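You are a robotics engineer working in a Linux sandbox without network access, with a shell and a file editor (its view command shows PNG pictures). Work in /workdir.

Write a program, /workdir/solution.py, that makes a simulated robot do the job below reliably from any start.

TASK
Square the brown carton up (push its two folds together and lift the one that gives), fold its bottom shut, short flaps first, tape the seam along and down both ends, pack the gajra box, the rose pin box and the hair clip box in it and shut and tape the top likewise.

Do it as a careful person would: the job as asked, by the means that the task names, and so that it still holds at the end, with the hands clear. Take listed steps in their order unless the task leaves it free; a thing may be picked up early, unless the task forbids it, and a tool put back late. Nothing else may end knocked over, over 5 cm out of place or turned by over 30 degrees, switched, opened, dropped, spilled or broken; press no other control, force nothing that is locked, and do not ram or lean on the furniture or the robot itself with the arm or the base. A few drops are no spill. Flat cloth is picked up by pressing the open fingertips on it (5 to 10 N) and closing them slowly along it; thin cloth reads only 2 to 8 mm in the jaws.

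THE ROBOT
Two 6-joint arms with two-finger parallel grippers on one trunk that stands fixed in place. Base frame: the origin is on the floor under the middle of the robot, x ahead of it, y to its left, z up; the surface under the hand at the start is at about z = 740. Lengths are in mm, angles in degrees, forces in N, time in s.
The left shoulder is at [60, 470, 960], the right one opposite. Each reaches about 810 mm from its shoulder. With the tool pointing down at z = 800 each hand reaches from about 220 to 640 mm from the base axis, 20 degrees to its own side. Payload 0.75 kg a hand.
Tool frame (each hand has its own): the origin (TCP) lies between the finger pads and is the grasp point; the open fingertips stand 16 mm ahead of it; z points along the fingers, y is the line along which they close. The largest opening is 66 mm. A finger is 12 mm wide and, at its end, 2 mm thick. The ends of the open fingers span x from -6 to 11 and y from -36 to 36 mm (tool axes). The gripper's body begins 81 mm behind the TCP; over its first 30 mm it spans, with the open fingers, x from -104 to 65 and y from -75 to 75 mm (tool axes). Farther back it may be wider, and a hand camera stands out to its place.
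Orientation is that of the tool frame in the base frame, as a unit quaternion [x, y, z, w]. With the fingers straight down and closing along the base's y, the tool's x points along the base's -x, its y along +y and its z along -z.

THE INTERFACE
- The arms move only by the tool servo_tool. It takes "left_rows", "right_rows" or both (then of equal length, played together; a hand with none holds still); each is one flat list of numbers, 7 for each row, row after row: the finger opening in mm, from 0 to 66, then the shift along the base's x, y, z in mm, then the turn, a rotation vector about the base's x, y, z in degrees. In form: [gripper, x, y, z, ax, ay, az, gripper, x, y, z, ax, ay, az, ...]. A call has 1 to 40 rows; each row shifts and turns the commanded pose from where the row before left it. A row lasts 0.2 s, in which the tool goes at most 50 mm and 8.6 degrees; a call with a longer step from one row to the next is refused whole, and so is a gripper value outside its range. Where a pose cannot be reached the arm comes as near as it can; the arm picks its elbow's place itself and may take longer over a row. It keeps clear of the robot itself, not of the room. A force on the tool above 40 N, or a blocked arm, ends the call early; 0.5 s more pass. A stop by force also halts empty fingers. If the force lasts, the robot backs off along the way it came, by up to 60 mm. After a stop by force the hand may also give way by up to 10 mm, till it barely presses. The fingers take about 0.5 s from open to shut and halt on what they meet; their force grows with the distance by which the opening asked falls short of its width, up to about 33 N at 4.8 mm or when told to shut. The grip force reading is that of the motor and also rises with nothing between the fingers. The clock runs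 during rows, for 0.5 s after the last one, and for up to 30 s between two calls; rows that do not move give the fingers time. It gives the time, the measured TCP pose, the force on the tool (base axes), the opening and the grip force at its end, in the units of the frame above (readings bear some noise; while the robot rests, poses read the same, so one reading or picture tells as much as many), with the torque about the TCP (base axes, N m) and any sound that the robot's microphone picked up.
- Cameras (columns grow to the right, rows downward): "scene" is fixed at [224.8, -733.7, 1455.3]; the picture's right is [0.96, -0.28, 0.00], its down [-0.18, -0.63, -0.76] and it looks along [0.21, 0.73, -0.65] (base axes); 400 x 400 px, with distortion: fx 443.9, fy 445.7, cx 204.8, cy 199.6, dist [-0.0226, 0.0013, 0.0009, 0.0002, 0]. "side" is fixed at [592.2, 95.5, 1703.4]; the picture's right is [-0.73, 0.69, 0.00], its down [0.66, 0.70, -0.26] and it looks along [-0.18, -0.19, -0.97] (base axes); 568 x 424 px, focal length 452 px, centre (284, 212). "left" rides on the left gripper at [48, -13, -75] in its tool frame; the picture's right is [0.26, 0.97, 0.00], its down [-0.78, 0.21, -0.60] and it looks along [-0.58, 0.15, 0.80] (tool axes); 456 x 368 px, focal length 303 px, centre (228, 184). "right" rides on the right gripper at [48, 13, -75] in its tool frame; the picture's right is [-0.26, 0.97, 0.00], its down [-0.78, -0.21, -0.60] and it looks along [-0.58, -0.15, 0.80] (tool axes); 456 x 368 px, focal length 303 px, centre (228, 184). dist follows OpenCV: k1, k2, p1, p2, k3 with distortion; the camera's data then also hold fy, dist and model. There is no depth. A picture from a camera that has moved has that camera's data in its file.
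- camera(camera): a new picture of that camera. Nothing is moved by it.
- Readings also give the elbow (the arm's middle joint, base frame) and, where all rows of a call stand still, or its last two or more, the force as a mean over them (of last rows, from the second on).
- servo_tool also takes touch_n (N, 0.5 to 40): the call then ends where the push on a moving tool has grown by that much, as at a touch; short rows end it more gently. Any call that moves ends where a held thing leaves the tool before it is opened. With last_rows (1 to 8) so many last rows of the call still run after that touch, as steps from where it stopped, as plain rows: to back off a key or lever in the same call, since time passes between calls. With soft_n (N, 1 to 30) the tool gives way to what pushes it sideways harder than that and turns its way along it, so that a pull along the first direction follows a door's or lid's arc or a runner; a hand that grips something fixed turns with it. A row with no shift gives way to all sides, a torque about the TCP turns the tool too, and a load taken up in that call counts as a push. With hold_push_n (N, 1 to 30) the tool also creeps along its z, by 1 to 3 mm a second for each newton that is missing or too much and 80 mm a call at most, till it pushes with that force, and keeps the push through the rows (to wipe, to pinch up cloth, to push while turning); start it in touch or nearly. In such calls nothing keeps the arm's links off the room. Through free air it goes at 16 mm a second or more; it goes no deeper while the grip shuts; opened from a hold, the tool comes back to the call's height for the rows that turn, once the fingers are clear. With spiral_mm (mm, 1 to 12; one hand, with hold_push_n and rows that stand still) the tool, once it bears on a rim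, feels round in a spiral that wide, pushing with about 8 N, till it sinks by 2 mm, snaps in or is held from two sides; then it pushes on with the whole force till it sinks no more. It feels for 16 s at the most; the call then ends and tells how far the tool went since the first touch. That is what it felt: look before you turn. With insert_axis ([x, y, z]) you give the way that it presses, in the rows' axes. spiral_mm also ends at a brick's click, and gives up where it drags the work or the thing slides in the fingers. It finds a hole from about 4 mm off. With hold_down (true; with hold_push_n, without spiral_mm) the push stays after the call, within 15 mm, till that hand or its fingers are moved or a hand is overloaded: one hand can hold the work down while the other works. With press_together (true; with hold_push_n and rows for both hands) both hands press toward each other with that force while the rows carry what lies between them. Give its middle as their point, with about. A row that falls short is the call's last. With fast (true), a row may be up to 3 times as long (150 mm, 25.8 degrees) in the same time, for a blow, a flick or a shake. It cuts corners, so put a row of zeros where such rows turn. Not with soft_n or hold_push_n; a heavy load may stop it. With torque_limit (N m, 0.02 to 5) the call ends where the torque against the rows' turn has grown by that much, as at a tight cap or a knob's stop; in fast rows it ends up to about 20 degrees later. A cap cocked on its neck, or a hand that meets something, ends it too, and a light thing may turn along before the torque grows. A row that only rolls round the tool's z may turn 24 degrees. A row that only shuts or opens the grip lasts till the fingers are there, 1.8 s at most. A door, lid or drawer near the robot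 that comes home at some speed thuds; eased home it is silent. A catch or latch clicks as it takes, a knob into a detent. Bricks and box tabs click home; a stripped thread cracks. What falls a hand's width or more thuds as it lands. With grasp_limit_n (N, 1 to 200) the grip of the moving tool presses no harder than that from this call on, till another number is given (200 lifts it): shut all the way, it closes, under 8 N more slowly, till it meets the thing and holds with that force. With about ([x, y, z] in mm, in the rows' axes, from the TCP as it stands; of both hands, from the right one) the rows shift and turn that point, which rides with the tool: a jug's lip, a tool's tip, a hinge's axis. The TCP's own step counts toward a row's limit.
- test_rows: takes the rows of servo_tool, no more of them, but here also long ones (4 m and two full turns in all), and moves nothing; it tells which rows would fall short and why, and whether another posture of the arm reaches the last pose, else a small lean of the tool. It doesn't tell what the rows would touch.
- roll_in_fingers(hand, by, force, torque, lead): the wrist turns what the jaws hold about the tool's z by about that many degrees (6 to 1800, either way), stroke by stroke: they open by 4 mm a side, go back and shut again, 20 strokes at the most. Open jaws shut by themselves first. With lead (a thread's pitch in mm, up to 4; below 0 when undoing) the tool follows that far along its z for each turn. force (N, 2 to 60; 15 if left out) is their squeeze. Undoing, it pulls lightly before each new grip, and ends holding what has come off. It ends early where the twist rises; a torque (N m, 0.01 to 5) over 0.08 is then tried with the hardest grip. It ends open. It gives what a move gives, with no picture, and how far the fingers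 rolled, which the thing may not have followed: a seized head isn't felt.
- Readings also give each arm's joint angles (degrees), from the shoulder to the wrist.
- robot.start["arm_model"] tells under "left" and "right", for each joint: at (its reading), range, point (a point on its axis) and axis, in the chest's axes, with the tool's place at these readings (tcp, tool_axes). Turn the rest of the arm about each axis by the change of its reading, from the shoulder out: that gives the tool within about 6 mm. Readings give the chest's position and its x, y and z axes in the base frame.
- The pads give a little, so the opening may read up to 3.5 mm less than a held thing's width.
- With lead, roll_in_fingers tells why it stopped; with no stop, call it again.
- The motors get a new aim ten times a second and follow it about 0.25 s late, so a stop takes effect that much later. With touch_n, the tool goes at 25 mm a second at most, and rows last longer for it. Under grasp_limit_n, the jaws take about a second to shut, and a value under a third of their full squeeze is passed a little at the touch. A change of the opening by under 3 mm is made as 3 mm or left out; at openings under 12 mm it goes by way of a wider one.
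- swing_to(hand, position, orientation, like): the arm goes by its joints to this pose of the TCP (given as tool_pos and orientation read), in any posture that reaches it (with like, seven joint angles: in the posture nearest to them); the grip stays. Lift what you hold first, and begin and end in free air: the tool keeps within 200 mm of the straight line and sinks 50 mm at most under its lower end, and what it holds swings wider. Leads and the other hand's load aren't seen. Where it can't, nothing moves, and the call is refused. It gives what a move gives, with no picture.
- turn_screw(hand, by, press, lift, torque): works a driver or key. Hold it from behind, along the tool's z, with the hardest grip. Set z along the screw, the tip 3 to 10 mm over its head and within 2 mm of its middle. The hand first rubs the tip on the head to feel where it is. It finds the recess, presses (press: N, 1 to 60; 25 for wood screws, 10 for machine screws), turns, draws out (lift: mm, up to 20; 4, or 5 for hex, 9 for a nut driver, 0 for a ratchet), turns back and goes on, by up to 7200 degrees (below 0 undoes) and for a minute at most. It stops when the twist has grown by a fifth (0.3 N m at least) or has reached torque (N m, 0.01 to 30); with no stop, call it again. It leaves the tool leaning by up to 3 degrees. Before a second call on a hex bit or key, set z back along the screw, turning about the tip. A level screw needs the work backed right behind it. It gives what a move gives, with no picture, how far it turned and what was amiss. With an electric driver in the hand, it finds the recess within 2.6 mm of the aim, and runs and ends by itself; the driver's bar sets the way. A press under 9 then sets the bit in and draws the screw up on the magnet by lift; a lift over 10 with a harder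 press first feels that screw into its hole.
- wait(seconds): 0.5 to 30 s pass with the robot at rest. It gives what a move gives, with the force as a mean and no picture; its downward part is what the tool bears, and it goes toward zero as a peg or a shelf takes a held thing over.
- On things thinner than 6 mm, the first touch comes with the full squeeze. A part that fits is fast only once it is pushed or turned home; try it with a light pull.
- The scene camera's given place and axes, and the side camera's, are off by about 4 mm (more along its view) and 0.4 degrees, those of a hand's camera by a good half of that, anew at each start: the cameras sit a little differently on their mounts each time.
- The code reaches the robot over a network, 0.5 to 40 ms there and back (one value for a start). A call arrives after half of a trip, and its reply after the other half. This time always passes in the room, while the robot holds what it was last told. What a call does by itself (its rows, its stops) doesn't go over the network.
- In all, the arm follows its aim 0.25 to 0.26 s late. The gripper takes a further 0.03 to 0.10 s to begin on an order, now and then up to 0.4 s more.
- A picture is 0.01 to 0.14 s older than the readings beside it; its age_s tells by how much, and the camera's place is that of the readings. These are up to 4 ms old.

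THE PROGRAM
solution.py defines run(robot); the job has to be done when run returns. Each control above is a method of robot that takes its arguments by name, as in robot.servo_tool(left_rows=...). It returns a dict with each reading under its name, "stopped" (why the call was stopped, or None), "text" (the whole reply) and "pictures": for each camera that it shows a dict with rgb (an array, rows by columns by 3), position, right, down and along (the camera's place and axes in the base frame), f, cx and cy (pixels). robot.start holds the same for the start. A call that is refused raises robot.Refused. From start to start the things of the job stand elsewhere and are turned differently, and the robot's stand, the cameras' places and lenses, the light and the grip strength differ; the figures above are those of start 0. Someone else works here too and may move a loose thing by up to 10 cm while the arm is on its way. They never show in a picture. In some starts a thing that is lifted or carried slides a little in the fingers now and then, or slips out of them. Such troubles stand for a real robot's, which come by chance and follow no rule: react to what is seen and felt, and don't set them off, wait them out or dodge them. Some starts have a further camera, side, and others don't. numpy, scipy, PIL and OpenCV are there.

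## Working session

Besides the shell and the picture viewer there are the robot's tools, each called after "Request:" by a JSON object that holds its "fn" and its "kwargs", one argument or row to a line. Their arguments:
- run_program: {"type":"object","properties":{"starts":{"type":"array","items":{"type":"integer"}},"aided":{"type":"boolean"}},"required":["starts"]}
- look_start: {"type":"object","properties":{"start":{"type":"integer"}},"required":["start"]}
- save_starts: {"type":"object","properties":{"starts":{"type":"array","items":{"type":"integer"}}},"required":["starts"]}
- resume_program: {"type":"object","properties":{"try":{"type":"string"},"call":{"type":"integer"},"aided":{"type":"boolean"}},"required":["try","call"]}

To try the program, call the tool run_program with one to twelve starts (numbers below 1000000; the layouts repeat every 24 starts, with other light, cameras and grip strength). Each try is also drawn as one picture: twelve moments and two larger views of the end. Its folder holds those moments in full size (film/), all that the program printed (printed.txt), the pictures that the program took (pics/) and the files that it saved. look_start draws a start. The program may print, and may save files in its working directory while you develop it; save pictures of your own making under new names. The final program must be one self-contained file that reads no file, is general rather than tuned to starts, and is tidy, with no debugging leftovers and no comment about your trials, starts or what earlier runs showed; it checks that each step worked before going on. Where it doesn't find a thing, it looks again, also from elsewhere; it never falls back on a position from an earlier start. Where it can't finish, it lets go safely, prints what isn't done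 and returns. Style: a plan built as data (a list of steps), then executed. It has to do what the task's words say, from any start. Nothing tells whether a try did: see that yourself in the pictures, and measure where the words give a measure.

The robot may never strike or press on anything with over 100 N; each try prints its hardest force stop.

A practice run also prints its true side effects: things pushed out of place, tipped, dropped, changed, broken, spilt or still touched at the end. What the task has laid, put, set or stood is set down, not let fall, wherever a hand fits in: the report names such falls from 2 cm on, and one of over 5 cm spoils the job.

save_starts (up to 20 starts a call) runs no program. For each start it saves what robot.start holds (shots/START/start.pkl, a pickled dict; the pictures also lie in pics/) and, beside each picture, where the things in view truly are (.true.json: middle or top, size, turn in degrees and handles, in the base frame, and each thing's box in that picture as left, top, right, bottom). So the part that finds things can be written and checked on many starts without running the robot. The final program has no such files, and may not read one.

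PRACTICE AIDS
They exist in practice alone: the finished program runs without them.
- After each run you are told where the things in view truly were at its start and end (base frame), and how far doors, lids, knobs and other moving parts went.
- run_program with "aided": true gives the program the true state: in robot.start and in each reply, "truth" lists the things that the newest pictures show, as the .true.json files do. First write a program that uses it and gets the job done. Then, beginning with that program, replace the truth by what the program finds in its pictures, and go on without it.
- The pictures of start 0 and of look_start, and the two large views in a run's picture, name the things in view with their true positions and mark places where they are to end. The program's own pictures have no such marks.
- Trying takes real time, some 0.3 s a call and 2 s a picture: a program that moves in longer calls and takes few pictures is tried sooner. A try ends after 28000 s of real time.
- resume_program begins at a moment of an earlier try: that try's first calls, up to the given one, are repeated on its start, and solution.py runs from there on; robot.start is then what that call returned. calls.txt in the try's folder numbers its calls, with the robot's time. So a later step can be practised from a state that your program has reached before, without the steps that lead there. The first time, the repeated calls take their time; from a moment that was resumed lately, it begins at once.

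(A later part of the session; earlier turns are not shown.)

```bash
cd /workdir/runs/003_start1; ls . pics film; cat calls.txt | cut -c1-200; grep -A22 '>>>' printed.txt | head -50 | cut -c1-300; grep -E '>>>|right_tool_pos|right_orientation' printed.txt | cut -c1-120 | head -60; grep -E "^\{'stopped" printed.txt | cut -c1-900
```

```text
.:
calls.txt
film
film.png
pics
printed.txt
solution.py

film:
00_0s.png
01_8s.png
02_8s.png
03_14s.png
04_19s.png
05_19s.png
06_24s.png
07_24s.png
08_33s.png
09_33s.png
10_33s.png
11_34s.png

pics:
000_left.json
000_left.png
000_right.json
000_right.png
000_scene.json
000_scene.png
000_side.json
000_side.png
003_right.json
003_right.png
006_right.json
006_right.png
008_right.json
008_right.png
011_right.json
011_right.png
013_right.json
013_right.png
017_right.json
017_right.png
020_right.json
020_right.png
023_right.json
023_right.png
026_right.json
026_right.png
027_scene.json
027_scene.png
028_side.json
028_side.png
1 2.8 s servo_tool
2 4.9 s servo_tool
3 4.9 s camera
4 8.1 s servo_tool
5 8.1 s camera
6 10.2 s servo_tool
7 10.2 s camera
8 13.6 s servo_tool
9 13.6 s camera
10 15.6 s servo_tool
11 15.6 s camera
12 18.9 s servo_tool
13 22.3 s servo_tool
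14 22.3 s camera
15 24.4 s servo_tool
16 24.4 s camera
17 27.4 s servo_tool
18 29.3 s servo_tool
19 29.3 s camera
20 32.7 s servo_tool
21 32.7 s camera
22 32.7 s camera
23 32.8 s camera
24 32.8 s test_rows
25 34.3 s wait
>>> left [300, 300, 1050] [0. 1. 0. 0.]
time_s: 2.8
left_tool_pos: [300.7, 297.7, 1054.5]
left_orientation: [0.001, 1.0, -0.004, -0.004]
left_ft_force: [2.2, -1.9, 0.3]
left_mean force: [1.79, -1.49, 1.2]
left_moment: [0.05, -0.01, 0.03]
left_grip_width: 66.0
left_finger_force: 0.0
left_joint angles: [35.2, -11.9, 0.0, 104.2, 0.6, 87.8, 35.0]
left_elbow: [56.9, 472.0, 1266.0]
right_tool_pos: [356.6, -215.2, 969.9]
right_orientation: [-0.003, 1.0, -0.009, -0.01]
right_ft_force: [-1.3, -2.8, -0.7]
right_mean force: [-1.6, -1.75, -0.9]
right_moment: [0.01, -0.05, 0.01]
right_grip_width: 66.0
right_finger_force: 0.0
right_joint angles: [40.7, 9.2, 0.0, 95.7, 0.0, 76.7, 40.3]
right_elbow: [141.0, -400.9, 1246.9]
left joints allow a turn about the tool's z of: [210.0, -140.0]
chest position: [-0.0, -0.1, 959.8]
chest axes: [[1.0, 0.0, 0.0], [0.0, 1.0, 0.0], [0.0, 0.0, 1.0]]
--
>>> right [480, -200, 950] [0.    0.976 0.    0.216]
time_s: 4.9
left_tool_pos: [300.7, 297.7, 1054.5]
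left_orientation: [0.001, 1.0, -0.004, -0.004]
left_ft_force: [2.3, -1.8, 1.3]
left_mean force: [2.1, -1.82, 1.29]
left_moment: [0.09, 0.02, 0.08]
left_grip_width: 66.0
left_finger_force: 0.0
left_joint angles: [35.2, -11.9, 0.0, 104.2, 0.6, 87.8, 35.0]
left_elbow: [56.9, 472.0, 1266.0]
right_tool_pos: [475.3, -200.9, 948.7]
right_orientation: [-0.005, 0.977, -0.001, 0.213]
right_ft_force: [-1.7, -2.0, 0.0]
right_mean force: [-2.24, -1.75, -0.3]
right_moment: [0.01, 0.01, 0.0]
right_grip_width: 66.0
right_finger_force: 0.0
right_joint angles: [39.0, 17.0, 0.0, 92.3, -19.1, 52.7, 47.5]
right_elbow: [171.9, -379.0, 1230.0]
right joints allow a turn about the tool's z of: [120.0, -220.0]
chest position: [-0.0, -0.1, 959.8]
chest axes: [[1.0, 0.0, 0.0], [0.0, 1.0, 0.0], [0.0, 0.0, 1.0]]
--
>>> right [420, -480, 900] [ 0.     0.976  0.    -0.216]
time_s: 8.1
right_tool_pos: [357.6, -214.1, 969.6]
right_orientation: [-0.003, 1.0, -0.007, -0.008]
>>> left [300, 300, 1050] [0. 1. 0. 0.]
right_tool_pos: [356.6, -215.2, 969.9]
right_orientation: [-0.003, 1.0, -0.009, -0.01]
['stopped', 'text', 'time_s', 'left_tool_pos', 'left_orientation', 'left_ft_force', 'left_mean force', 'left_moment', 'l
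>>> right [480, -200, 950] [0.    0.976 0.    0.216]
right_tool_pos: [475.3, -200.9, 948.7]
right_orientation: [-0.005, 0.977, -0.001, 0.213]
['stopped', 'text', 'time_s', 'left_tool_pos', 'left_orientation', 'left_ft_force', 'left_mean force', 'left_moment', 'l
>>> right [420, -480, 900] [ 0.     0.976  0.    -0.216]
right_tool_pos: [417.6, -477.8, 901.2]
right_orientation: [0.002, 0.976, 0.007, -0.217]
['stopped', 'text', 'time_s', 'left_tool_pos', 'left_orientation', 'left_ft_force', 'left_mean force', 'left_moment', 'l
>>> right [540, -480, 850] [ 0.     0.976  0.    -0.216]
right_tool_pos: [536.9, -480.3, 850.1]
right_orientation: [0.002, 0.976, 0.007, -0.219]
['stopped', 'text', 'time_s', 'left_tool_pos', 'left_orientation', 'left_ft_force', 'left_mean force', 'left_moment', 'l
>>> right [520, -400, 830] [0.574 0.819 0.    0.   ]
right_tool_pos: [517.5, -400.4, 822.0]
right_orientation: [0.573, 0.82, -0.012, -0.003]
['stopped', 'text', 'time_s', 'left_tool_pos', 'left_orientation', 'left_ft_force', 'left_mean force', 'left_moment', 'l
>>> right [420, -400, 830] [0.574 0.819 0.    0.   ]
right_tool_pos: [419.7, -401.3, 826.7]
right_orientation: [0.574, 0.819, -0.009, 0.001]
['stopped', 'text', 'time_s', 'left_tool_pos', 'left_orientation', 'left_ft_force', 'left_mean force', 'left_moment', 'l
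>>> right [520, -560, 900] [0. 1. 0. 0.]
right_tool_pos: [516.7, -554.7, 900.2]
right_orientation: [0.0, 1.0, 0.008, -0.003]
['stopped', 'text', 'time_s', 'left_tool_pos', 'left_orientation', 'left_ft_force', 'left_mean force', 'left_moment', 'l
>>> right [520, -560, 820] [-0.574  0.819  0.     0.   ]
right_tool_pos: [520.3, -557.3, 824.3]
right_orientation: [-0.572, 0.82, 0.014, -0.001]
['stopped', 'text', 'time_s', 'left_tool_pos', 'left_orientation', 'left_ft_force', 'left_mean force', 'left_moment', 'l
>>> right [400, -560, 820] [-0.574  0.819  0.     0.   ]
right_tool_pos: [398.5, -555.3, 819.4]
right_orientation: [-0.572, 0.82, 0.021, -0.006]
['stopped', 'text', 'time_s', 'left_tool_pos', 'left_orientation', 'left_ft_force', 'left_mean force', 'left_moment', 'l
>>> right [400, -330, 900] [-0.574  0.819  0.     0.   ]
right_tool_pos: [397.3, -329.2, 902.4]
right_orientation: [-0.571, 0.821, 0.013, -0.006]
['stopped', 'text', 'time_s', 'left_tool_pos', 'left_orientation', 'left_ft_force', 'left_mean force', 'left_moment', 'l
>>> right [400, -330, 790] [-0.574  0.819  0.     0.   ]
right_tool_pos: [400.4, -328.4, 797.0]
right_orientation: [-0.569, 0.822, 0.011, 0.0]
['stopped', 'text', 'time_s', 'left_tool_pos', 'left_orientation', 'left_ft_force', 'left_mean force', 'left_moment', 'l
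>>> right [400, -400, 1000] [0. 1. 0. 0.]
right_tool_pos: [397.1, -397.0, 996.2]
right_orientation: [-0.003, 1.0, 0.004, -0.009]
['stopped', 'text', 'time_s', 'left_tool_pos', 'left_orientation', 'left_ft_force', 'left_mean force', 'left_moment', 'l
right_tool_pos: [397.1, -397.0, 996.2]
right_orientation: [-0.003, 1.0, 0.004, -0.009]
{'stopped': None, 'text': 'right hand would fall short: row 3 (row 3: joint 2 at its end (1 is at the shoulder); short by 342.0 mm and 0.0 degrees; no clear posture reaches the last pose from here)', 'right hand would fall short': 'row 3 (row 3: joint 2 at its end (1 is at the shoulder); short by 342.0 mm and 0.0 degrees; no clear posture reaches the last pose from here)', 'truth': [{'name': 'brown carton', 'centre': [399.0, -132.0, 742.0], 'size': [200.0, 91.0, 4.0], 'yaw': -96.0, 'tilt': 0, 'foot_top_z': [740.0, 743.0]}, {'name': 'gajra box', 'centre': [331.0, 94.0, 758.0], 'size': [125.0, 52.0, 36.0], 'yaw': -87.0, 'tilt': 0, 'foot_top_z': [740.0, 776.0]}, {'name': 'brown carton inside', 'top': [360.0, -128.0, 813.0], 'size': [188.0, 128.0], 'yaw': -96.0}, {'name': 'rose pin box', 'centre': [476.0, 47.0, 755.0], 'size': [105.0, 45.0, 30.0], 'yaw': -46.0, 'tilt': 0, 'foot_top_z': [740.
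```

```bash
cd /workdir; cat > mont.py <<'EOF'
#!/usr/bin/env python3
"""mont.py out cols scale files..."""
import sys,cv2,numpy as np,os
out,cols,sc=sys.argv[1],int(sys.argv[2]),float(sys.argv[3])
ims=[]
for f in sys.argv[4:]:
    im=cv2.imread(f)
    im=cv2.resize(im,None,fx=sc,fy=sc,interpolation=cv2.INTER_CUBIC if sc>1 else cv2.INTER_AREA)
    cv2.putText(im,os.path.basename(f)[:-4],(4,16),0,0.55,(0,255,255),2)
    ims.append(im)
H=max(i.shape[0] for i in ims);W=max(i.shape[1] for i in ims)
rows=(len(ims)+cols-1)//cols
M=np.zeros((rows*H,cols*W,3),np.uint8)
for k,i in enumerate(ims):
    M[k//cols*H:k//cols*H+i.shape[0],k%cols*W:k%cols*W+i.shape[1]]=i
cv2.imwrite(out,M)
EOF
chmod +x mont.py; P=runs/003_start1/pics; ./mont.py v/a.png 3 1.2 $P/006_right.png $P/008_right.png $P/011_right.png $P/013_right.png $P/017_right.png $P/020_right.png $P/023_right.png $P/026_right.png $P/027_scene.png; python3 -c "
import cv2
im=cv2.imread('$P/003_right.png'); cv2.imwrite('v/b.png',cv2.resize(cv2.rotate(im,cv2.ROTATE_180),None,fx=2.5,fy=2.5,interpolation=cv2.INTER_CUBIC))"
```

```text
(no output)
```

View /workdir/v/a.png

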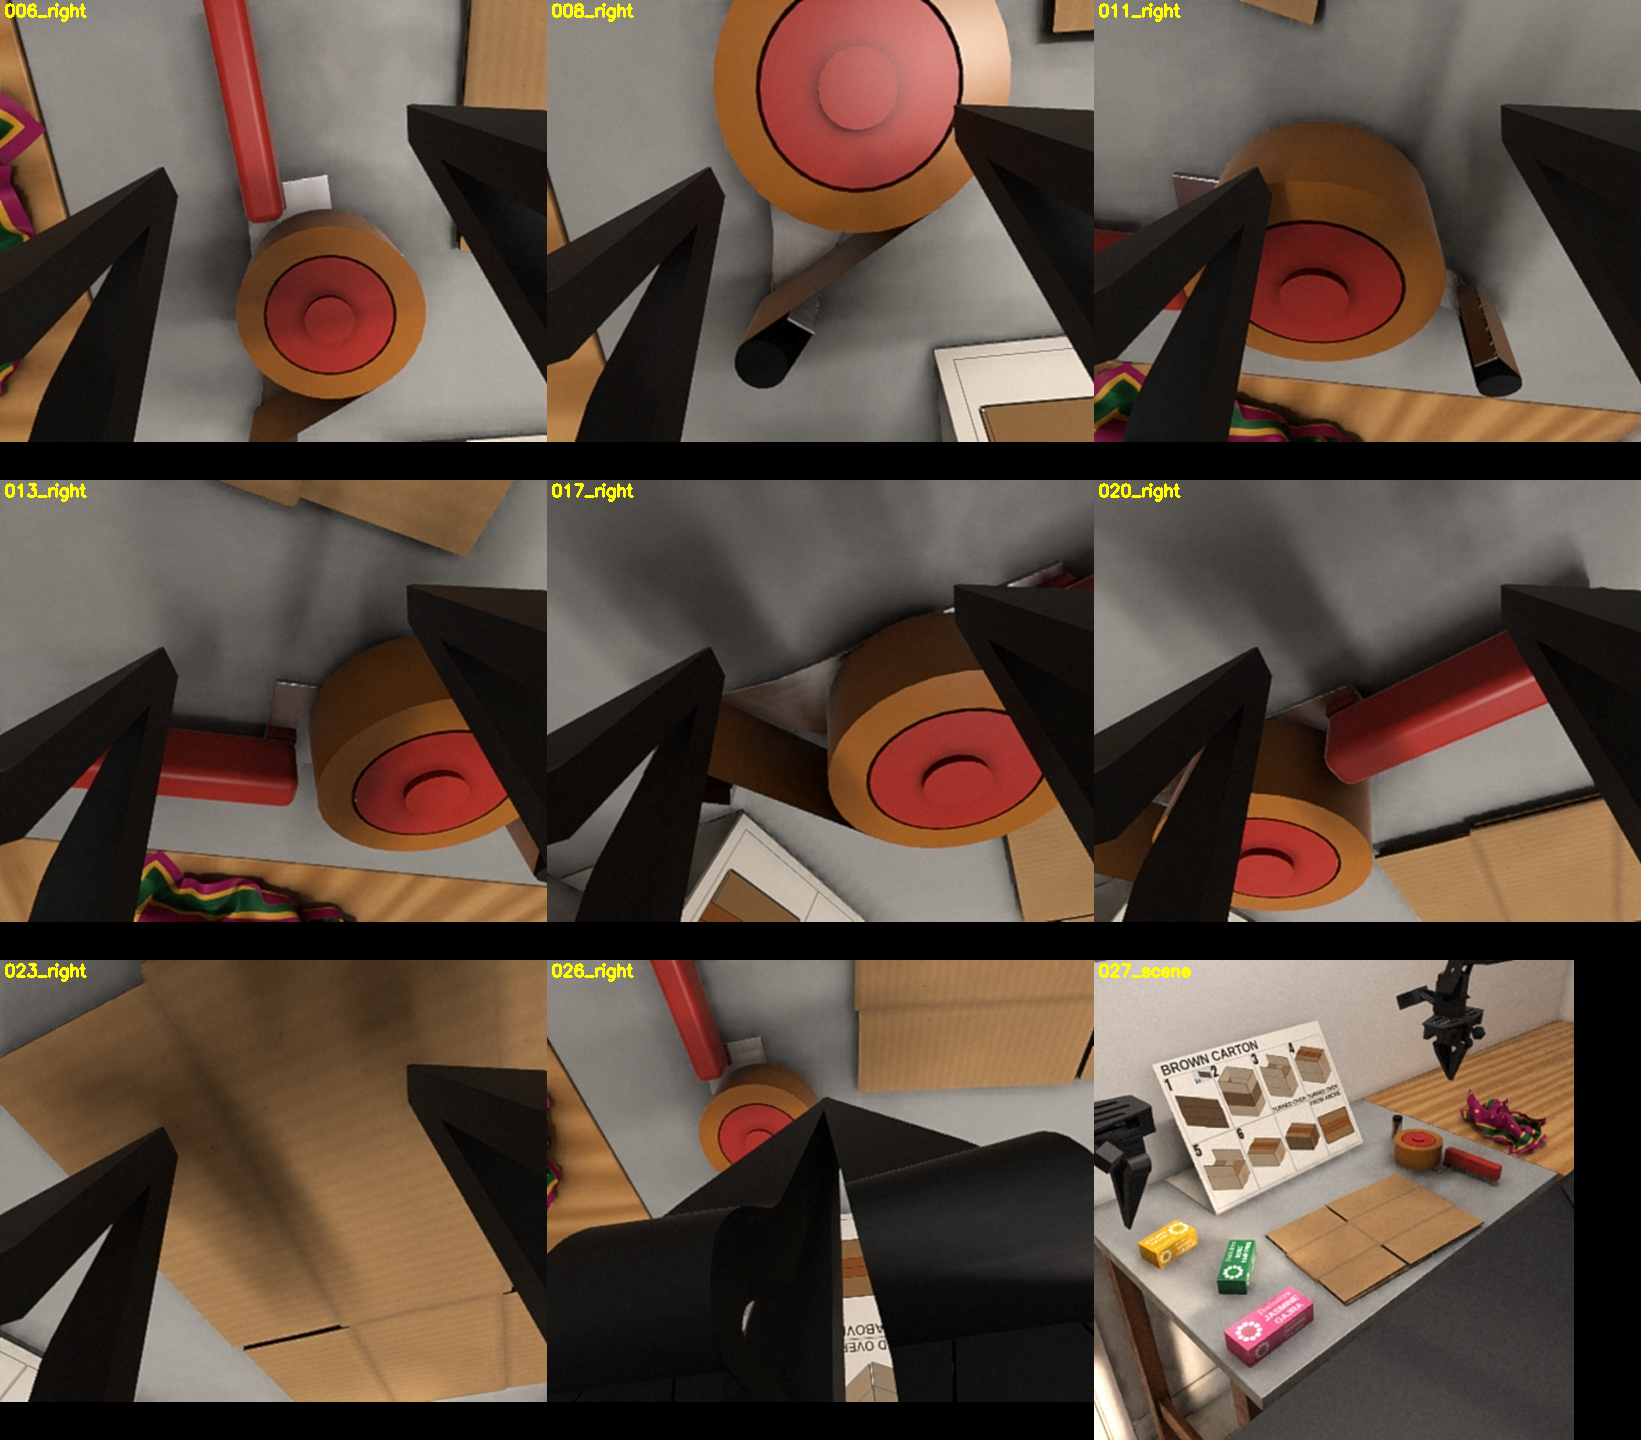

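View /workdir/v/b.png

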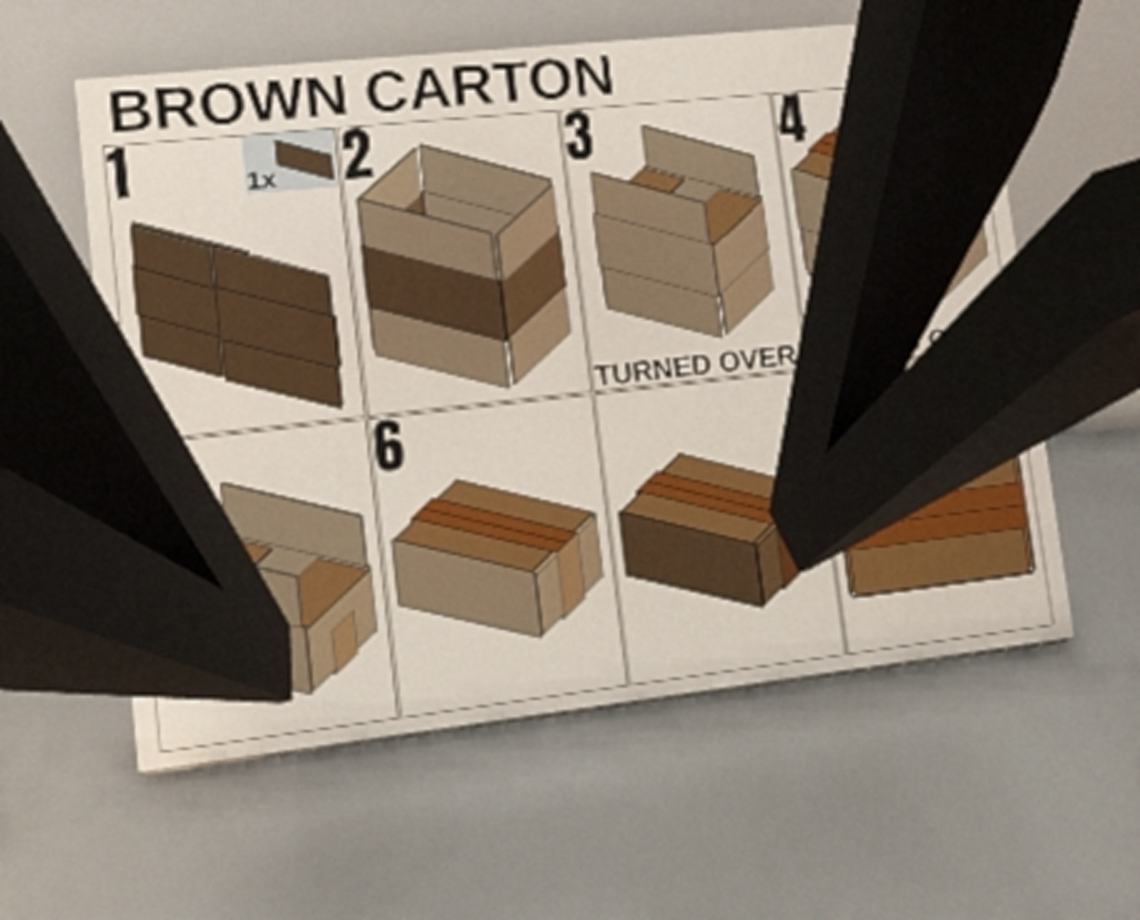

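View /workdir/runs/003_start1/film.png

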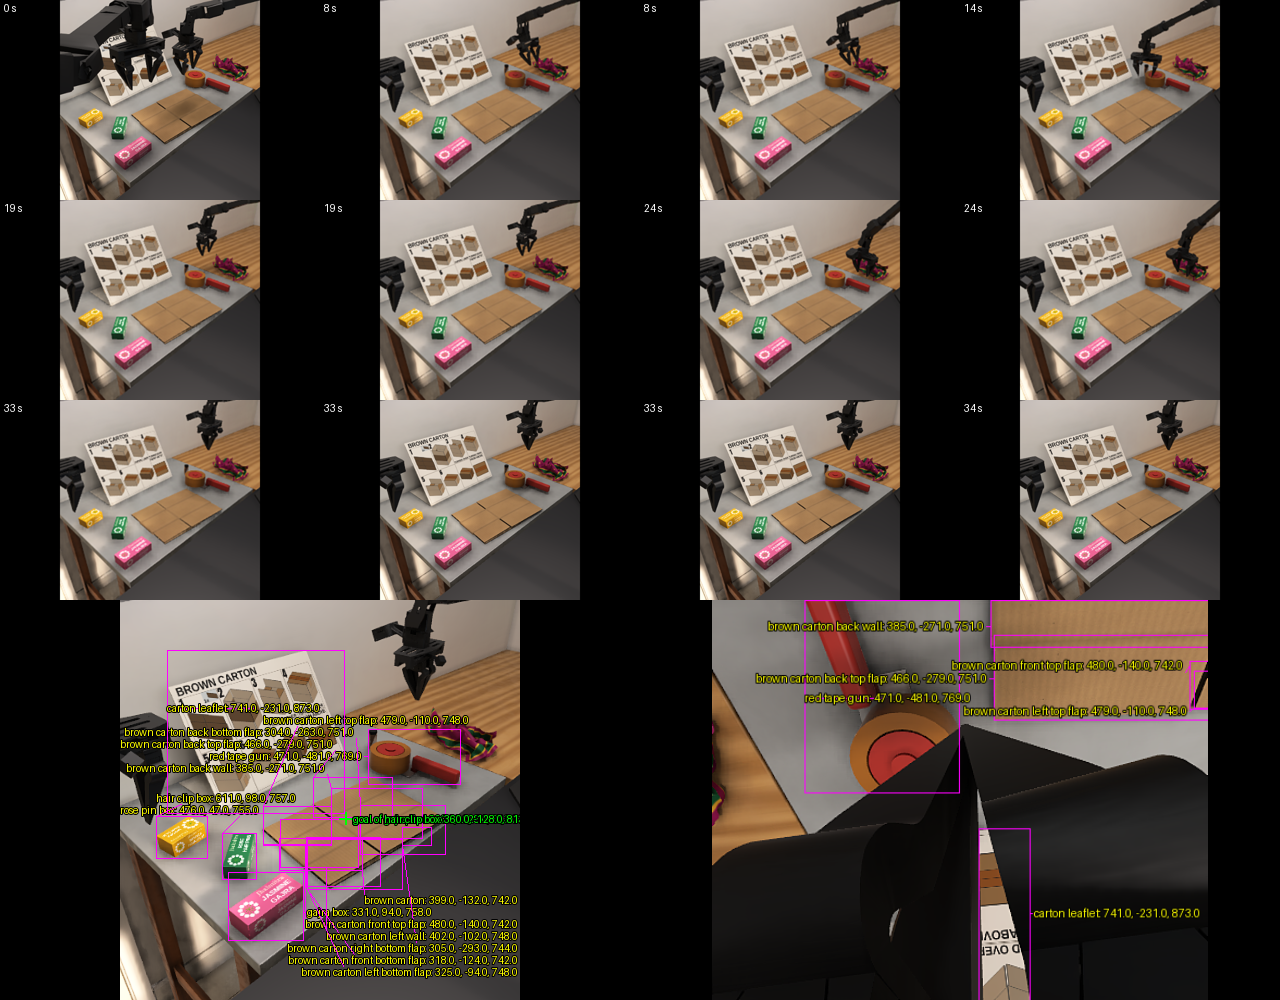

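```bash
cd /workdir; cat > lib0.py <<'EOF'
import numpy as np, json, pickle, time
from scipy.spatial.transform import Rotation as Rot
np.set_printoptions(precision=1,suppress=True,linewidth=200)
HANDS=('left','right')
X,Y,Z=np.eye(3)
DOWN=np.array([[-1,0,0],[0,1,0],[0,0,-1.]])
def V(*a): return np.array(a,float)
def unit(v): v=np.asarray(v,float); return v/np.linalg.norm(v)
def rot(axis,deg): return Rot.from_rotvec(unit(axis)*np.radians(deg)).as_matrix()
def rvec(R): return Rot.from_matrix(R).as_rotvec(degrees=True)
def rmat(v): return Rot.from_rotvec(v,degrees=True).as_matrix()
def tool(z,y):
    z=unit(z); y=unit(np.asarray(y,float)-z*np.dot(y,z)); return np.column_stack([np.cross(y,z),y,z])
SH={'left':V(60,470,960),'right':V(60,-470,960)}
def fk(h,q):
    """q: 6 angles (waist, shoulder, elbow, roll, pitch, rotate) as read"""
    s=-1 if h=='left' else 1
    R=rot(Z,s*q[0])@rot(Y,q[1]); e=SH[h]+R@V(60,0,300)
    R=R@rot(Y,q[2]-90); w=e+R@V(300,0,0)
    R=R@rot(X,s*q[3])@rot(Y,q[4])@rot(X,s*q[5])
    return w+R@V(199.7,0,0),R@np.array([[0,0,1],[0,1,0],[-1,0,0.]]),e,w
LIM=np.array([[-175,175],[-104,70],[2,178],[-175,175],[-105,126],[-175,175.]])
def ik(h,p,R,flip=False):
    s=-1 if h=='left' else 1
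    w=p-R[:,2]*199.7-SH[h]; a=np.degrees(np.arctan2(w[1],w[0])); r=np.hypot(w[0],w[1]); D=np.hypot(r,w[2])
    L1=np.hypot(60,300); L2=300
    if D>L1+L2-1: return None
    A=np.degrees(np.arccos((L1*L1+D*D-L2*L2)/(2*L1*D))); B=np.degrees(np.arccos((L1*L1+L2*L2-D*D)/(2*L1*L2)))
    off=np.degrees(np.arctan2(60,300))
    q2=90-np.degrees(np.arctan2(w[2],r))-A-off; q3=180-B+off
    M=(rot(Z,a)@rot(Y,q2+q3-90)).T@R@np.array([[0,0,1],[0,1,0],[-1,0,0.]]).T
    q5=np.degrees(np.arccos(np.clip(M[0,0],-1,1))); q4=np.degrees(np.arctan2(M[1,0],-M[2,0])); q6=np.degrees(np.arctan2(M[0,1],M[0,2]))
    if flip: q5=-q5; q4=(q4+360)%360-180; q6=(q6+360)%360-180
    return V(s*a,q2,q3,s*q4,q5,s*q6)
class Bot:
    def __init__(s,robot):
        s.r=robot; s.last=robot.start; s.T={}
        s.take(robot.start)
        s.cmd={h:s.pose(h) for h in HANDS}
        s.g={h:(66. if s.last[h+'_grip_width']>64 else s.last[h+'_grip_width'] if s.last[h+'_finger_force']<3 else 0.) for h in HANDS}
        s.log=[]
    def take(s,r):
        if 'left_tool_pos' in r: s.last=r
        for t in r.get('truth',[]): s.T[t['name']]=t
        return r
    def pose(s,h): return V(*s.last[h+'_tool_pos']),Rot.from_quat(s.last[h+'_orientation']).as_matrix()
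    def force(s,h): return V(*s.last.get(h+'_mean force',s.last[h+'_ft_force']))
    def q(s,h): return np.delete(V(*s.last[h+'_joint angles']),2)
    def play(s,paths,step=25,turn=7,still=0,**kw):
        """paths: {hand:[(p,R,g),...]} equal length"""
        n=len(next(iter(paths.values()))); rows={h:[] for h in paths}; cur={h:s.cmd[h] for h in paths}; ends=[]
        for i in range(n):
            d={h:(np.asarray(paths[h][i][0],float)-cur[h][0],rvec(paths[h][i][1]@cur[h][1].T)) for h in paths}
            k=int(max(max(np.linalg.norm(a)/step,np.linalg.norm(b)/turn) for a,b in d.values())-1e-6)+1
            for h in paths:
                g=paths[h][i][2] if len(paths[h][i])>2 and paths[h][i][2] is not None else s.g[h]
                s.g[h]=g
                rows[h]+=[[g,*(d[h][0]/k),*(d[h][1]/k)]]*k; cur[h]=(np.asarray(paths[h][i][0],float),paths[h][i][1])
        for h in paths: rows[h]+=[[s.g[h],0,0,0,0,0,0]]*still
        N=len(rows[h])
        for a in range(0,N,40):
            r=s.take(s.r.servo_tool(**{h+'_rows':[float(x) for row in rows[h][a:a+40] for x in row] for h in paths},**kw))
            extra={k:v for k,v in r.items() if k not in('text','truth','pictures','stopped','time_s') and not k.startswith(('left_','right_','chest','left joints','right joints'))}
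            if extra: print('   extra',extra)
            if r['stopped']:
                print('   STOPPED',r['stopped'])
                for h in paths: s.cmd[h]=s.pose(h)
                return r
        for h in paths: s.cmd[h]=cur[h]
        return r
    def go(s,h,p=None,R=None,g=None,**kw):
        return s.play({h:[(s.cmd[h][0] if p is None else p,s.cmd[h][1] if R is None else R,g)]},**kw)
    def by(s,h,d,**kw): return s.go(h,s.cmd[h][0]+np.asarray(d,float),**kw)
    def grip(s,h,g,n=4,**kw): return s.go(h,g=g,still=n,**kw)
    def cam(s,*cs):
        out=[s.take(s.r.camera(camera=c))['pictures'][c] for c in cs]
        return out
    def show(s,tag=''):
        o=f"[{s.last['time_s']:.1f}] {tag}:"
        for h in HANDS:
            p,R=s.pose(h); o+=f" {h[0].upper()} {p} e{p-s.cmd[h][0]} F{s.force(h)} g{s.last[h+'_grip_width']}/{s.last[h+'_finger_force']}"
        print(o)
    def carton(s):
        o='    '
        for n,t in sorted(s.T.items()):
            if 'now' in t: o+=''.join(w[0] for w in n.split()[2:]).upper()+f"={t['now']:.0f} "
        t=s.T.get('brown carton')
        if t: o+=f" root {t['centre']} yaw {t['yaw']} tilt {t['tilt']}"
        print(o)
EOF
cat > mk.sh <<'EOF'
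#!/bin/bash
cat "$@" > /workdir/solution.py
EOF
chmod +x mk.sh
python3 - <<'EOF'
exec(open('/workdir/lib0.py').read())
import pickle
for s in (0,5,7):
  d=pickle.load(open(f'/workdir/shots/{s}/start.pkl','rb'))
  for h in HANDS:
    q=np.delete(V(*d['arm_model'][h]['at']),2)
    p,R,e,w=fk(h,q); print(p,d[h+'_tool_pos'],rvec(R@Rot.from_quat(d[h+'_orientation']).as_matrix().T),e,d[h+'_elbow'],ik(h,p,R),q)
for h,q,p,o in[('right',[39.0, 17.0,92.3, -19.1, 52.7, 47.5],[475.3, -200.9, 948.7],[-0.005, 0.977, -0.001, 0.213]),('left',[35.2, -11.9, 104.2, 0.6, 87.8, 35.0],[300.7, 297.7, 1054.5],[0.001, 1.0, -0.004, -0.004])]:
    a=fk(h,q); print(a[0],p,rvec(a[1]@Rot.from_quat(o).as_matrix().T))
EOF
cat > e1.py <<'EOF'
def run(robot):
    b=Bot(robot)
    G=b.T['red tape gun']; c=V(*G['centre']); nose=c+rot(Z,G['yaw'])@V(140,-45,0)
    b.go('left',[330,250,1050],DOWN)
    b.go('right',[450,-450,1000],DOWN)
    def lookat(h,target,d,dist,yv):
        # put the camera at target-d*dist looking along d
        al=V(-0.58,-0.15 if h=='right' else .15,0.80); cp=V(48,13 if h=='right' else -13,-75)
        R=tool(d,yv)@Rot.align_vectors([[0,0,1]],[unit(al)])[0].as_matrix()
        p=target-unit(d)*dist-R@cp
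        print(p,ik(h,p,R))
        b.go(h,p+V(0,0,60),R); b.go(h,p,R,still=3); b.show('look'); pic=b.cam(h)[0]; print(b.q(h)); b.by(h,[0,0,60])
    lookat('right',nose+V(0,0,25),-Z,115,Y)
    lookat('right',nose+V(0,0,-25),V(0,-1,-1.2),165,X)
    lookat('right',nose+V(0,0,-25),V(0,-1,-.6),165,X)
    b.go('right',[500,-500,1000],DOWN)
    lookat('right',nose+V(0,0,-25),V(0,1,-.8),165,-X)
    lookat('right',nose+V(0,0,-25),V(-1,1,-1.4),165,V(-1,-1,0))
    b.go('right',[500,-500,1000],rot(Z,70)@DOWN)
    b.go('right',[450,-450,1000],DOWN)
    lookat('right',c+V(0,0,0),-Z,330,Y)
    # gripper shape
    b.go('left',[400,100,950],DOWN)
    b.go('right',[400,-220,960],tool(V(0,1,-0.5),X*-1))
    b.go('right',[400,-120,1050],tool(V(0,1,-0.55),X*-1)@rot(Z,0),still=3); b.show(); print(b.q('right'),b.q('left'))
    b.cam('right','scene')
EOF
./mk.sh lib0.py e1.py
```

```text
[343.3  83.6 971.8] [343.0, 84.0, 971.9] [0. 0. 0.] [ 169.8  320.1 1203. ] [170.2, 319.9, 1202.9] [53.8 26.1 70.  -0.  85.4 53.5] [53.8 26.1 70.  -0.  85.4 53.5]
[ 317.3 -155.7 1041.7] [317.1, -155.9, 1041.6] [0.  0.1 0. ] [ 130.2 -384.3 1245.2] [130.0, -385.0, 1245.0] [50.7  9.9 80.8  0.  90.6 50.4] [50.7  9.9 80.8  0.  90.6 50.4]
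[ 288.7   17.2 1064.7] [288.7, 17.6, 1064.9] [-0.  0. -0.] [ 164.1  264.4 1161.2] [163.9, 265.1, 1161.1] [ 63.2  37.6  32.3   0.1 111.5  62.8] [ 63.2  37.6  32.3   0.1 111.5  62.8]
[ 448.1 -335.8 1031.4] [447.6, -336.0, 1031.5] [ 0.1  0.1 -0. ] [ 169.  -432.4 1243.4] [168.9, -433.0, 1243.0] [19.  10.8 81.5  0.1 88.9 18.8] [19.  10.8 81.5  0.1 88.9 18.8]
[406.3 200.7 966.9] [406.2, 200.9, 967.2] [-0.1  0.1 -0.1] [ 178.1  378.1 1226.9] [178.1, 378.0, 1227.0] [37.9 18.  83.6 -0.  79.8 37.6] [37.9 18.  83.6 -0.  79.8 37.6]
[ 377.  -178.1  973.2] [376.8, -178.4, 973.4] [0.1 0.  0.1] [ 164.2 -374.  1231.2] [163.8, -373.9, 1231.1] [42.6 16.3 84.9 -0.  80.2 42.4] [42.6 16.3 84.9  0.  80.2 42.4]
[ 475.7 -200.2  948.5] [475.3, -200.9, 948.7] [0.  0.1 0.1]
[ 300.9  297.5 1054.2] [300.7, 297.7, 1054.5] [ 0.  -0.  -0.1]
```

Request:
{"fn": "run_program", "kwargs": {
  "starts": [1],
  "aided": true
}}

```text
start 1: the program ran to its end; ended at 52 s after 34 calls; force stops 0; side effects: none; picture: runs/004_start1/film.png
truly, at the start (base frame, mm): brown carton middle [399.0, -132.0, 742.0], turned -96.0 degrees; gajra box middle [331.0, 94.0, 758.0], turned -87.0 degrees; brown carton inside top [360.0, -128.0, 813.0], turned -96.0 degrees; rose pin box middle [476.0, 47.0, 755.0], turned -46.0 degrees; hair clip box middle [611.0, 98.0, 757.0], turned 100.0 degrees; brown carton back wall middle [385.0, -271.0, 751.0], turned to 178.0 degrees (shut 90.0, open 0.0); brown carton back bottom flap middle [304.0, -263.0, 751.0], turned to 0.0 degrees (shut 90.0, open 0.0); brown carton right bottom flap middle [305.0, -293.0, 744.0], turned to -0.0 degrees (shut 90.0, open 0.0); brown carton front bottom flap middle [318.0, -124.0, 742.0], turned to 0.0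 degrees (shut 90.0, open 0.0); brown carton left wall middle [402.0, -102.0, 748.0], turned to 2.0 degrees (shut 90.0, open 0.0); brown carton left bottom flap middle [325.0, -94.0, 748.0], turned to 0.0 degrees (shut 90.0, open 0.0); brown carton back top flap middle [466.0, -279.0, 751.0], turned to 0.0 degrees (shut 90.0, open 0.0); brown carton front top flap middle [480.0, -140.0, 742.0], turned to 0.0 degrees (shut 90.0, open 0.0); brown carton left top flap middle [479.0, -110.0, 748.0], turned to 0.0 degrees (shut 90.0, open 0.0); red tape gun middle [471.0, -481.0, 769.0], turned 2.0 degrees; carton leaflet middle [741.0, -231.0, 873.0], turned -89.0 degrees
truly, at the end (base frame, mm): brown carton middle [399.0, -132.0, 742.0], turned -96.0 degrees; gajra box middle [331.0, 94.0, 758.0], turned -87.0 degrees; brown carton inside top [360.0, -128.0, 813.0], turned -96.0 degrees; rose pin box middle [476.0, 47.0, 755.0], turned -46.0 degrees; hair clip box middle [611.0, 98.0, 757.0], turned 100.0 degrees; brown carton left wall middle [402.0, -102.0, 748.0], turned to 2.0 degrees (shut 90.0, open 0.0); brown carton left bottom flap middle [325.0, -94.0, 748.0], turned to 0.0 degrees (shut 90.0, open 0.0); brown carton left top flap middle [479.0, -110.0, 748.0], turned to 0.0 degrees (shut 90.0, open 0.0); brown carton front bottom flap middle [318.0, -124.0, 742.0], turned to 0.0 degrees (shut 90.0, open 0.0); brown carton front top flap middle [480.0, -140.0, 742.0], turned to 0.0 degrees (shut 90.0, open 0.0); brown carton back bottom flap middle [304.0, -263.0, 751.0], turned to 0.0 degrees (shut 90.0, open 0.0); brown carton back wall middle [385.0, -271.0, 751.0], turned to 178.0 degrees (shut 90.0, open 0.0); brown carton right bottom flap middle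 [305.0, -293.0, 744.0], turned to -0.0 degrees (shut 90.0, open 0.0); brown carton back top flap middle [466.0, -279.0, 751.0], turned to 0.0 degrees (shut 90.0, open 0.0)
truly, parts that move: brown carton back wall turns from 90 (shut) to 0 (open) degrees: 178 at the start, 178 to 178 on the way, 178 at the end; brown carton back bottom flap turns from 90 (shut) to 0 (open) degrees: 0 at the start, 0 to 0 on the way, 0 at the end; brown carton right bottom flap turns from 90 (shut) to 0 (open) degrees: -0 at the start, -0 to -0 on the way, -0 at the end; brown carton front bottom flap turns from 90 (shut) to 0 (open) degrees: 0 at the start, 0 to 0 on the way, 0 at the end; brown carton left wall turns from 90 (shut) to 0 (open) degrees: 2 at the start, 2 to 2 on the way, 2 at the end; brown carton left bottom flap turns from 90 (shut) to 0 (open) degrees: 0 at the start, 0 to 0 on the way, 0 at the end; brown carton back top flap turns from 90 (shut) to 0 (open) degrees: 0 at the start, 0 to 0 on the way, 0 at the end; brown carton front top flap turns from 90 (shut) to 0 (open) degrees: 0 at the start, 0 to 0 on the way, 0 at the end
[ 607.4 -520.3  819.2] None
   extra {'right hand out of reach, approached as far as the arm can': 'row 7 (row 7: joint 5 at its end (1 is at the shoulder); short by 15.0 mm and 3.0 degrees)'}
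[8.6] look: L [ 330.4  248.1 1051.8] e[ 0.4 -1.9  1.8] F[ 1.9 -1.9  0.7] g66.0/0.0 R [ 558.5 -494.9  849.6] e[-48.9  25.4  30.4] F[0.1 0.3 0.1] g66.0/0.0
[ -4.8  60.3  35.4   5.2 111.1  -4. ]
[ 613.2 -469.   798.5] [ 1.6 45.1 71.4 -4.9 55.1 91. ]
[15.2] look: L [ 330.4  248.1 1051.8] e[ 0.4 -1.9  1.8] F[ 2.  -1.9  1. ] g66.0/0.0 R [ 563.2 -448.4  834.8] e[-50.   20.6  36.3] F[-0.6 -0.5  0.7] g66.0/0.1
[  8.7  35.9  82.3 -18.7  59.6 105.7]
[ 613.2 -454.   778.3] [ 10.1  50.3  68.7 -28.3  59.3 109.9]
[19.2] look: L [ 330.4  248.1 1051.8] e[ 0.4 -1.9  1.8] F[ 1.6 -1.7  1.1] g66.0/0.1 R [ 566.8 -431.4  817.2] e[-46.4  22.6  38.9] F[0.6 0.5 0.9] g66.0/0.0
[ 17.2  43.6  77.4 -37.6  68.1 121. ]
[ 611.7 -583.   786.9] None
[28.6] look: L [ 330.4  248.1 1051.8] e[ 0.4 -1.9  1.8] F[ 2.  -1.6  0.8] g66.0/0.0 R [ 564.5 -556.2  823.6] e[-47.2  26.8  36.7] F[-0.2  0.   0.5] g66.0/0.0
[ -18.4   53.    55.2   22.7   89.2 -114.9]
[ 652.3 -561.9  793.2] None
   extra {'right hand out of reach, approached as far as the arm can': 'row 4 (row 4: joint 2 at its end (1 is at the shoulder); short by 5.0 mm and 4.0 degrees)'}
[32.8] look: L [ 330.4  248.1 1051.8] e[ 0.4 -1.9  1.8] F[ 1.7 -1.6  0.8] g66.0/0.1 R [ 583.1 -546.3  824. ] e[-69.2  15.6  30.8] F[ 1.6 -0.3  0.6] g66.0/0.1
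[ -14.    64.4   31.7   15.7  104.2 -127. ]
[ 465.9 -480.3 1009.2] [ -4.4  35.6  54.5   7.5 126.1  -2. ]
[42.5] look: L [ 330.4  248.1 1051.8] e[ 0.4 -1.9  1.8] F[ 1.9 -1.8  0.8] g66.0/0.0 R [ 400.8 -465.5 1044.2] e[-65.1  14.8  35. ] F[ 2.1 -0.   0.6] g66.0/0.1
[  2.2  11.   81.7  -2.7 109.3  20.9]
[52.3] : L [399.6 103.7 950. ] e[-0.4  3.7  0. ] F[-2.8  3.6 -1. ] g66.0/0.1 R [ 333.5 -106.7 1073.6] e[-66.5  13.3  23.6] F[ 0.1 -0.4 -1.4] g66.0/0.0
[ 37.1  -6.7 124.3  99.8  39.3 -96.7] [47.  30.3 67.3  0.3 82.6 46.8]
```

```bash
cd /workdir; ls runs/004_start1/pics/*.png; ./mont.py v/a.png 3 1.2 $(ls runs/004_start1/pics/*.png | grep -v 000_)
```

```text
runs/004_start1/pics/000_left.png
runs/004_start1/pics/000_right.png
runs/004_start1/pics/000_scene.png
runs/004_start1/pics/000_side.png
runs/004_start1/pics/006_right.png
runs/004_start1/pics/011_right.png
runs/004_start1/pics/016_right.png
runs/004_start1/pics/022_right.png
runs/004_start1/pics/027_right.png
runs/004_start1/pics/034_right.png
runs/004_start1/pics/041_right.png
runs/004_start1/pics/042_scene.png
```

View /workdir/v/a.png

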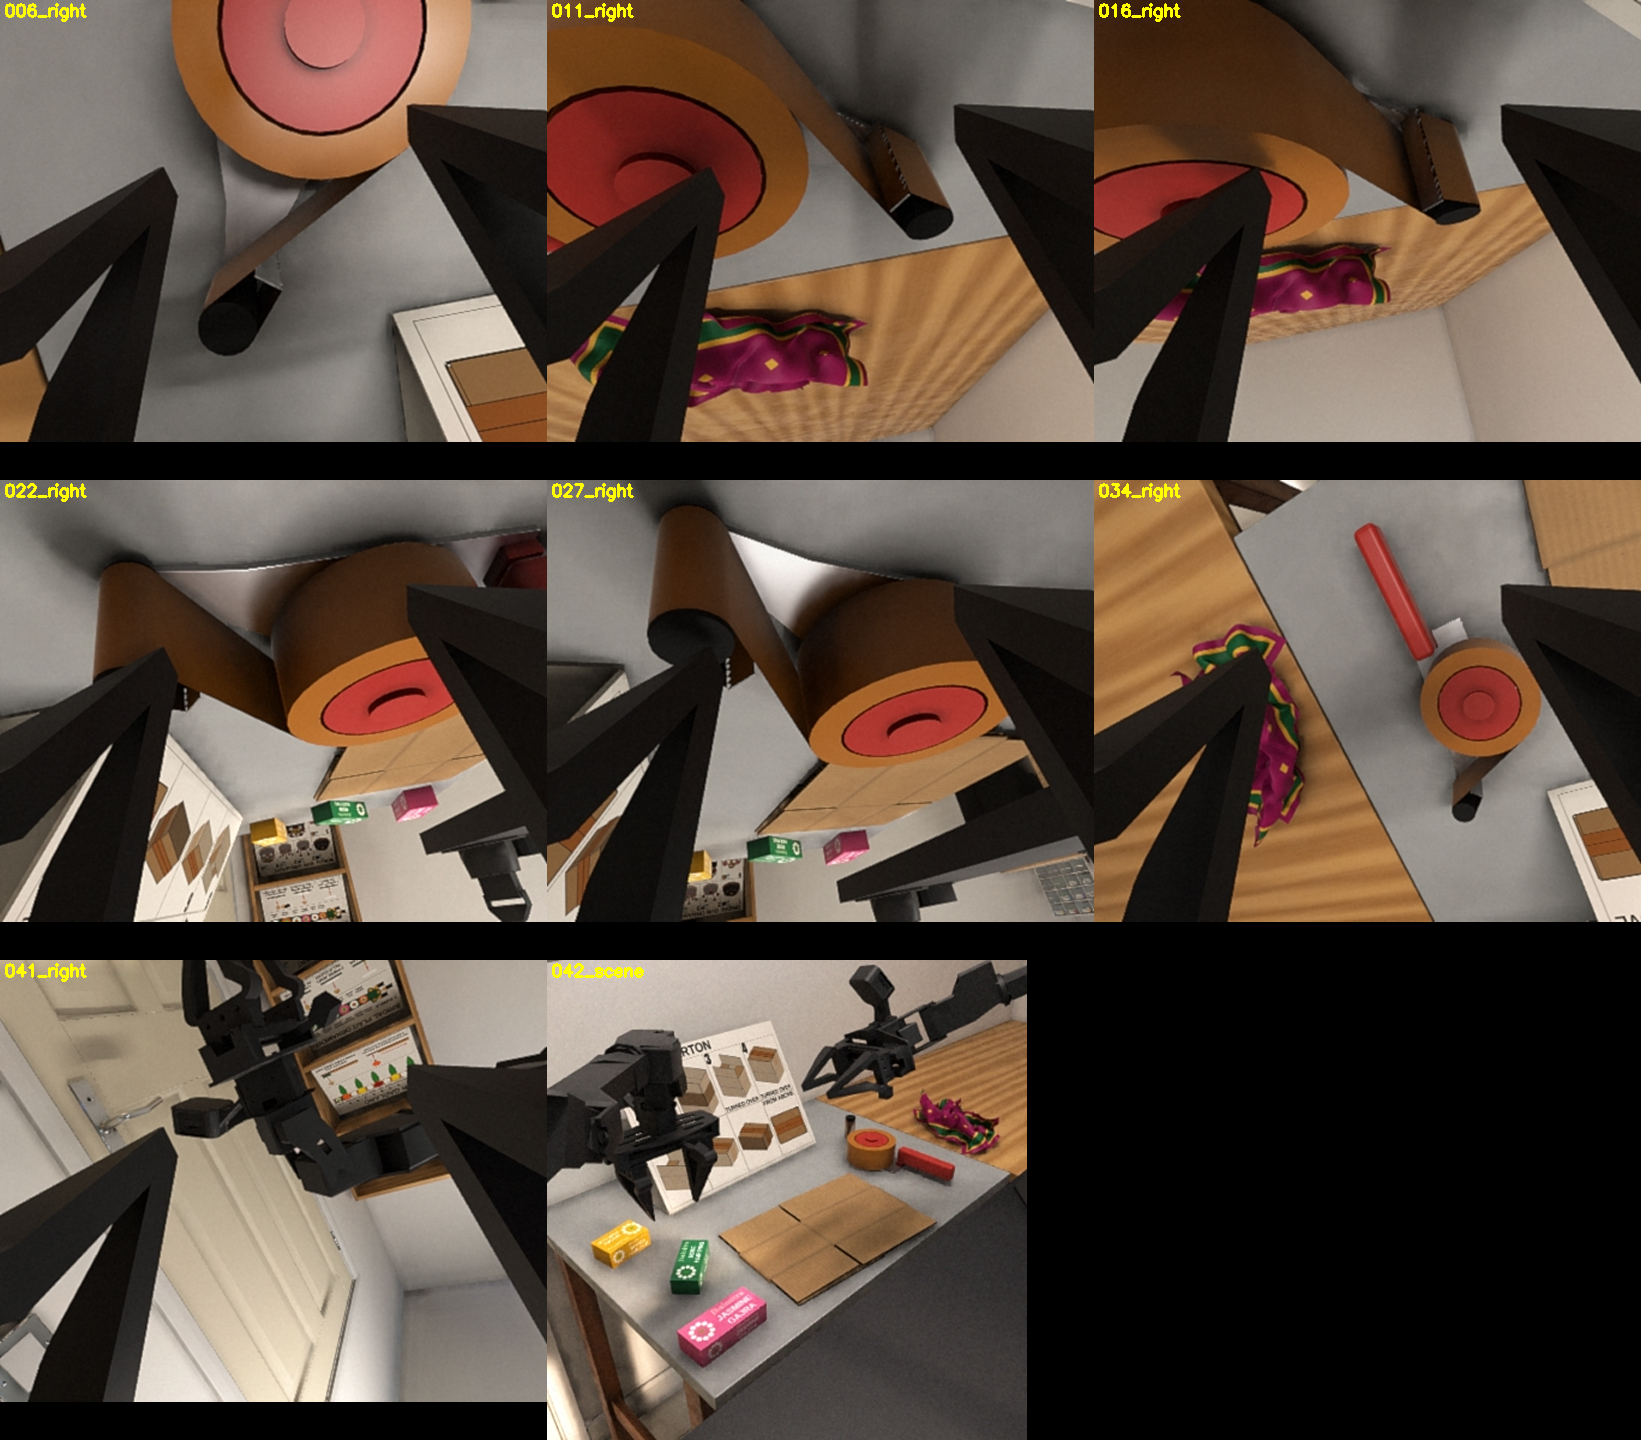

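```bash
cd /workdir; python3 - <<'EOF'
s=open('lib0.py').read()
s=s.replace("            if r['stopped']:","            if r['stopped'] or any('out of reach' in k for k in r):")
s+='''
def flatframe(b):
    t=b.T['brown carton left wall']; v=-V(*t['axis']); v[2]=0; v=unit(v); u=np.cross(Z,v)
    piv=V(*t['pivot']); c=piv+u*(-30); c[2]=740
    return c,u,v
def tipgo(b,h,tip,R,g=None,**kw): return b.go(h,np.asarray(tip,float)-R[:,2]*16,R,g,**kw)
def tip(b,h): p,R=b.pose(h); return p+R[:,2]*16
'''
open('lib0.py','w').write(s)
EOF
cat > e2.py <<'EOF'
def run(robot):
    b=Bot(robot)
    c,u,v=flatframe(b); print(c,u,v)
    RL=rot(v,-35)@tool(-Z,u); RR=rot(v,35)@tool(-Z,u)
    print(RL[:,2],RR[:,2])
    L=c+u*185; R=c-u*190
    b.play({'left':[(L+Z*100-RL[:,2]*16,RL,0)],'right':[(R+Z*100-RR[:,2]*16,RR,0)]})
    b.play({'left':[(L+Z*25-RL[:,2]*16,RL,0)],'right':[(R+Z*25-RR[:,2]*16,RR,0)]},still=3)
    b.show('above'); b.cam('left','right')
    for h in HANDS:
        b.by(h,[0,0,-45],touch_n=4,step=3); b.show('touch'); print(tip(b,h))
        b.by(h,[0,0,2],still=3); b.show('rest')
    b.by('left',-u*12,step=4,still=3); b.show('L in'); b.carton()
    for i in range(5):
        b.by('right',u*6,step=3,still=3); b.show('R in'); b.carton()
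    b.cam('scene','right')
    p0=b.cmd['right'][0].copy()
    for a in [8,15,25,40,55,70,90,105,120]:
        b.go('right',p0+u*140*(1-np.cos(np.radians(a)))+Z*140*np.sin(np.radians(a))*(1 if a<30 else .85),step=5,still=3); b.show(f'arc {a}'); b.carton()
        if a in(40,90,120): b.cam('scene')
    for i in range(4):
        b.by('right',-u*30,step=8,still=3); b.show('back'); b.carton()
    b.take(robot.wait(seconds=5)); b.carton()
    b.take(robot.wait(seconds=20)); b.carton(); b.cam('scene','side')
EOF
./mk.sh lib0.py e2.py
```

```text
(no output)
```

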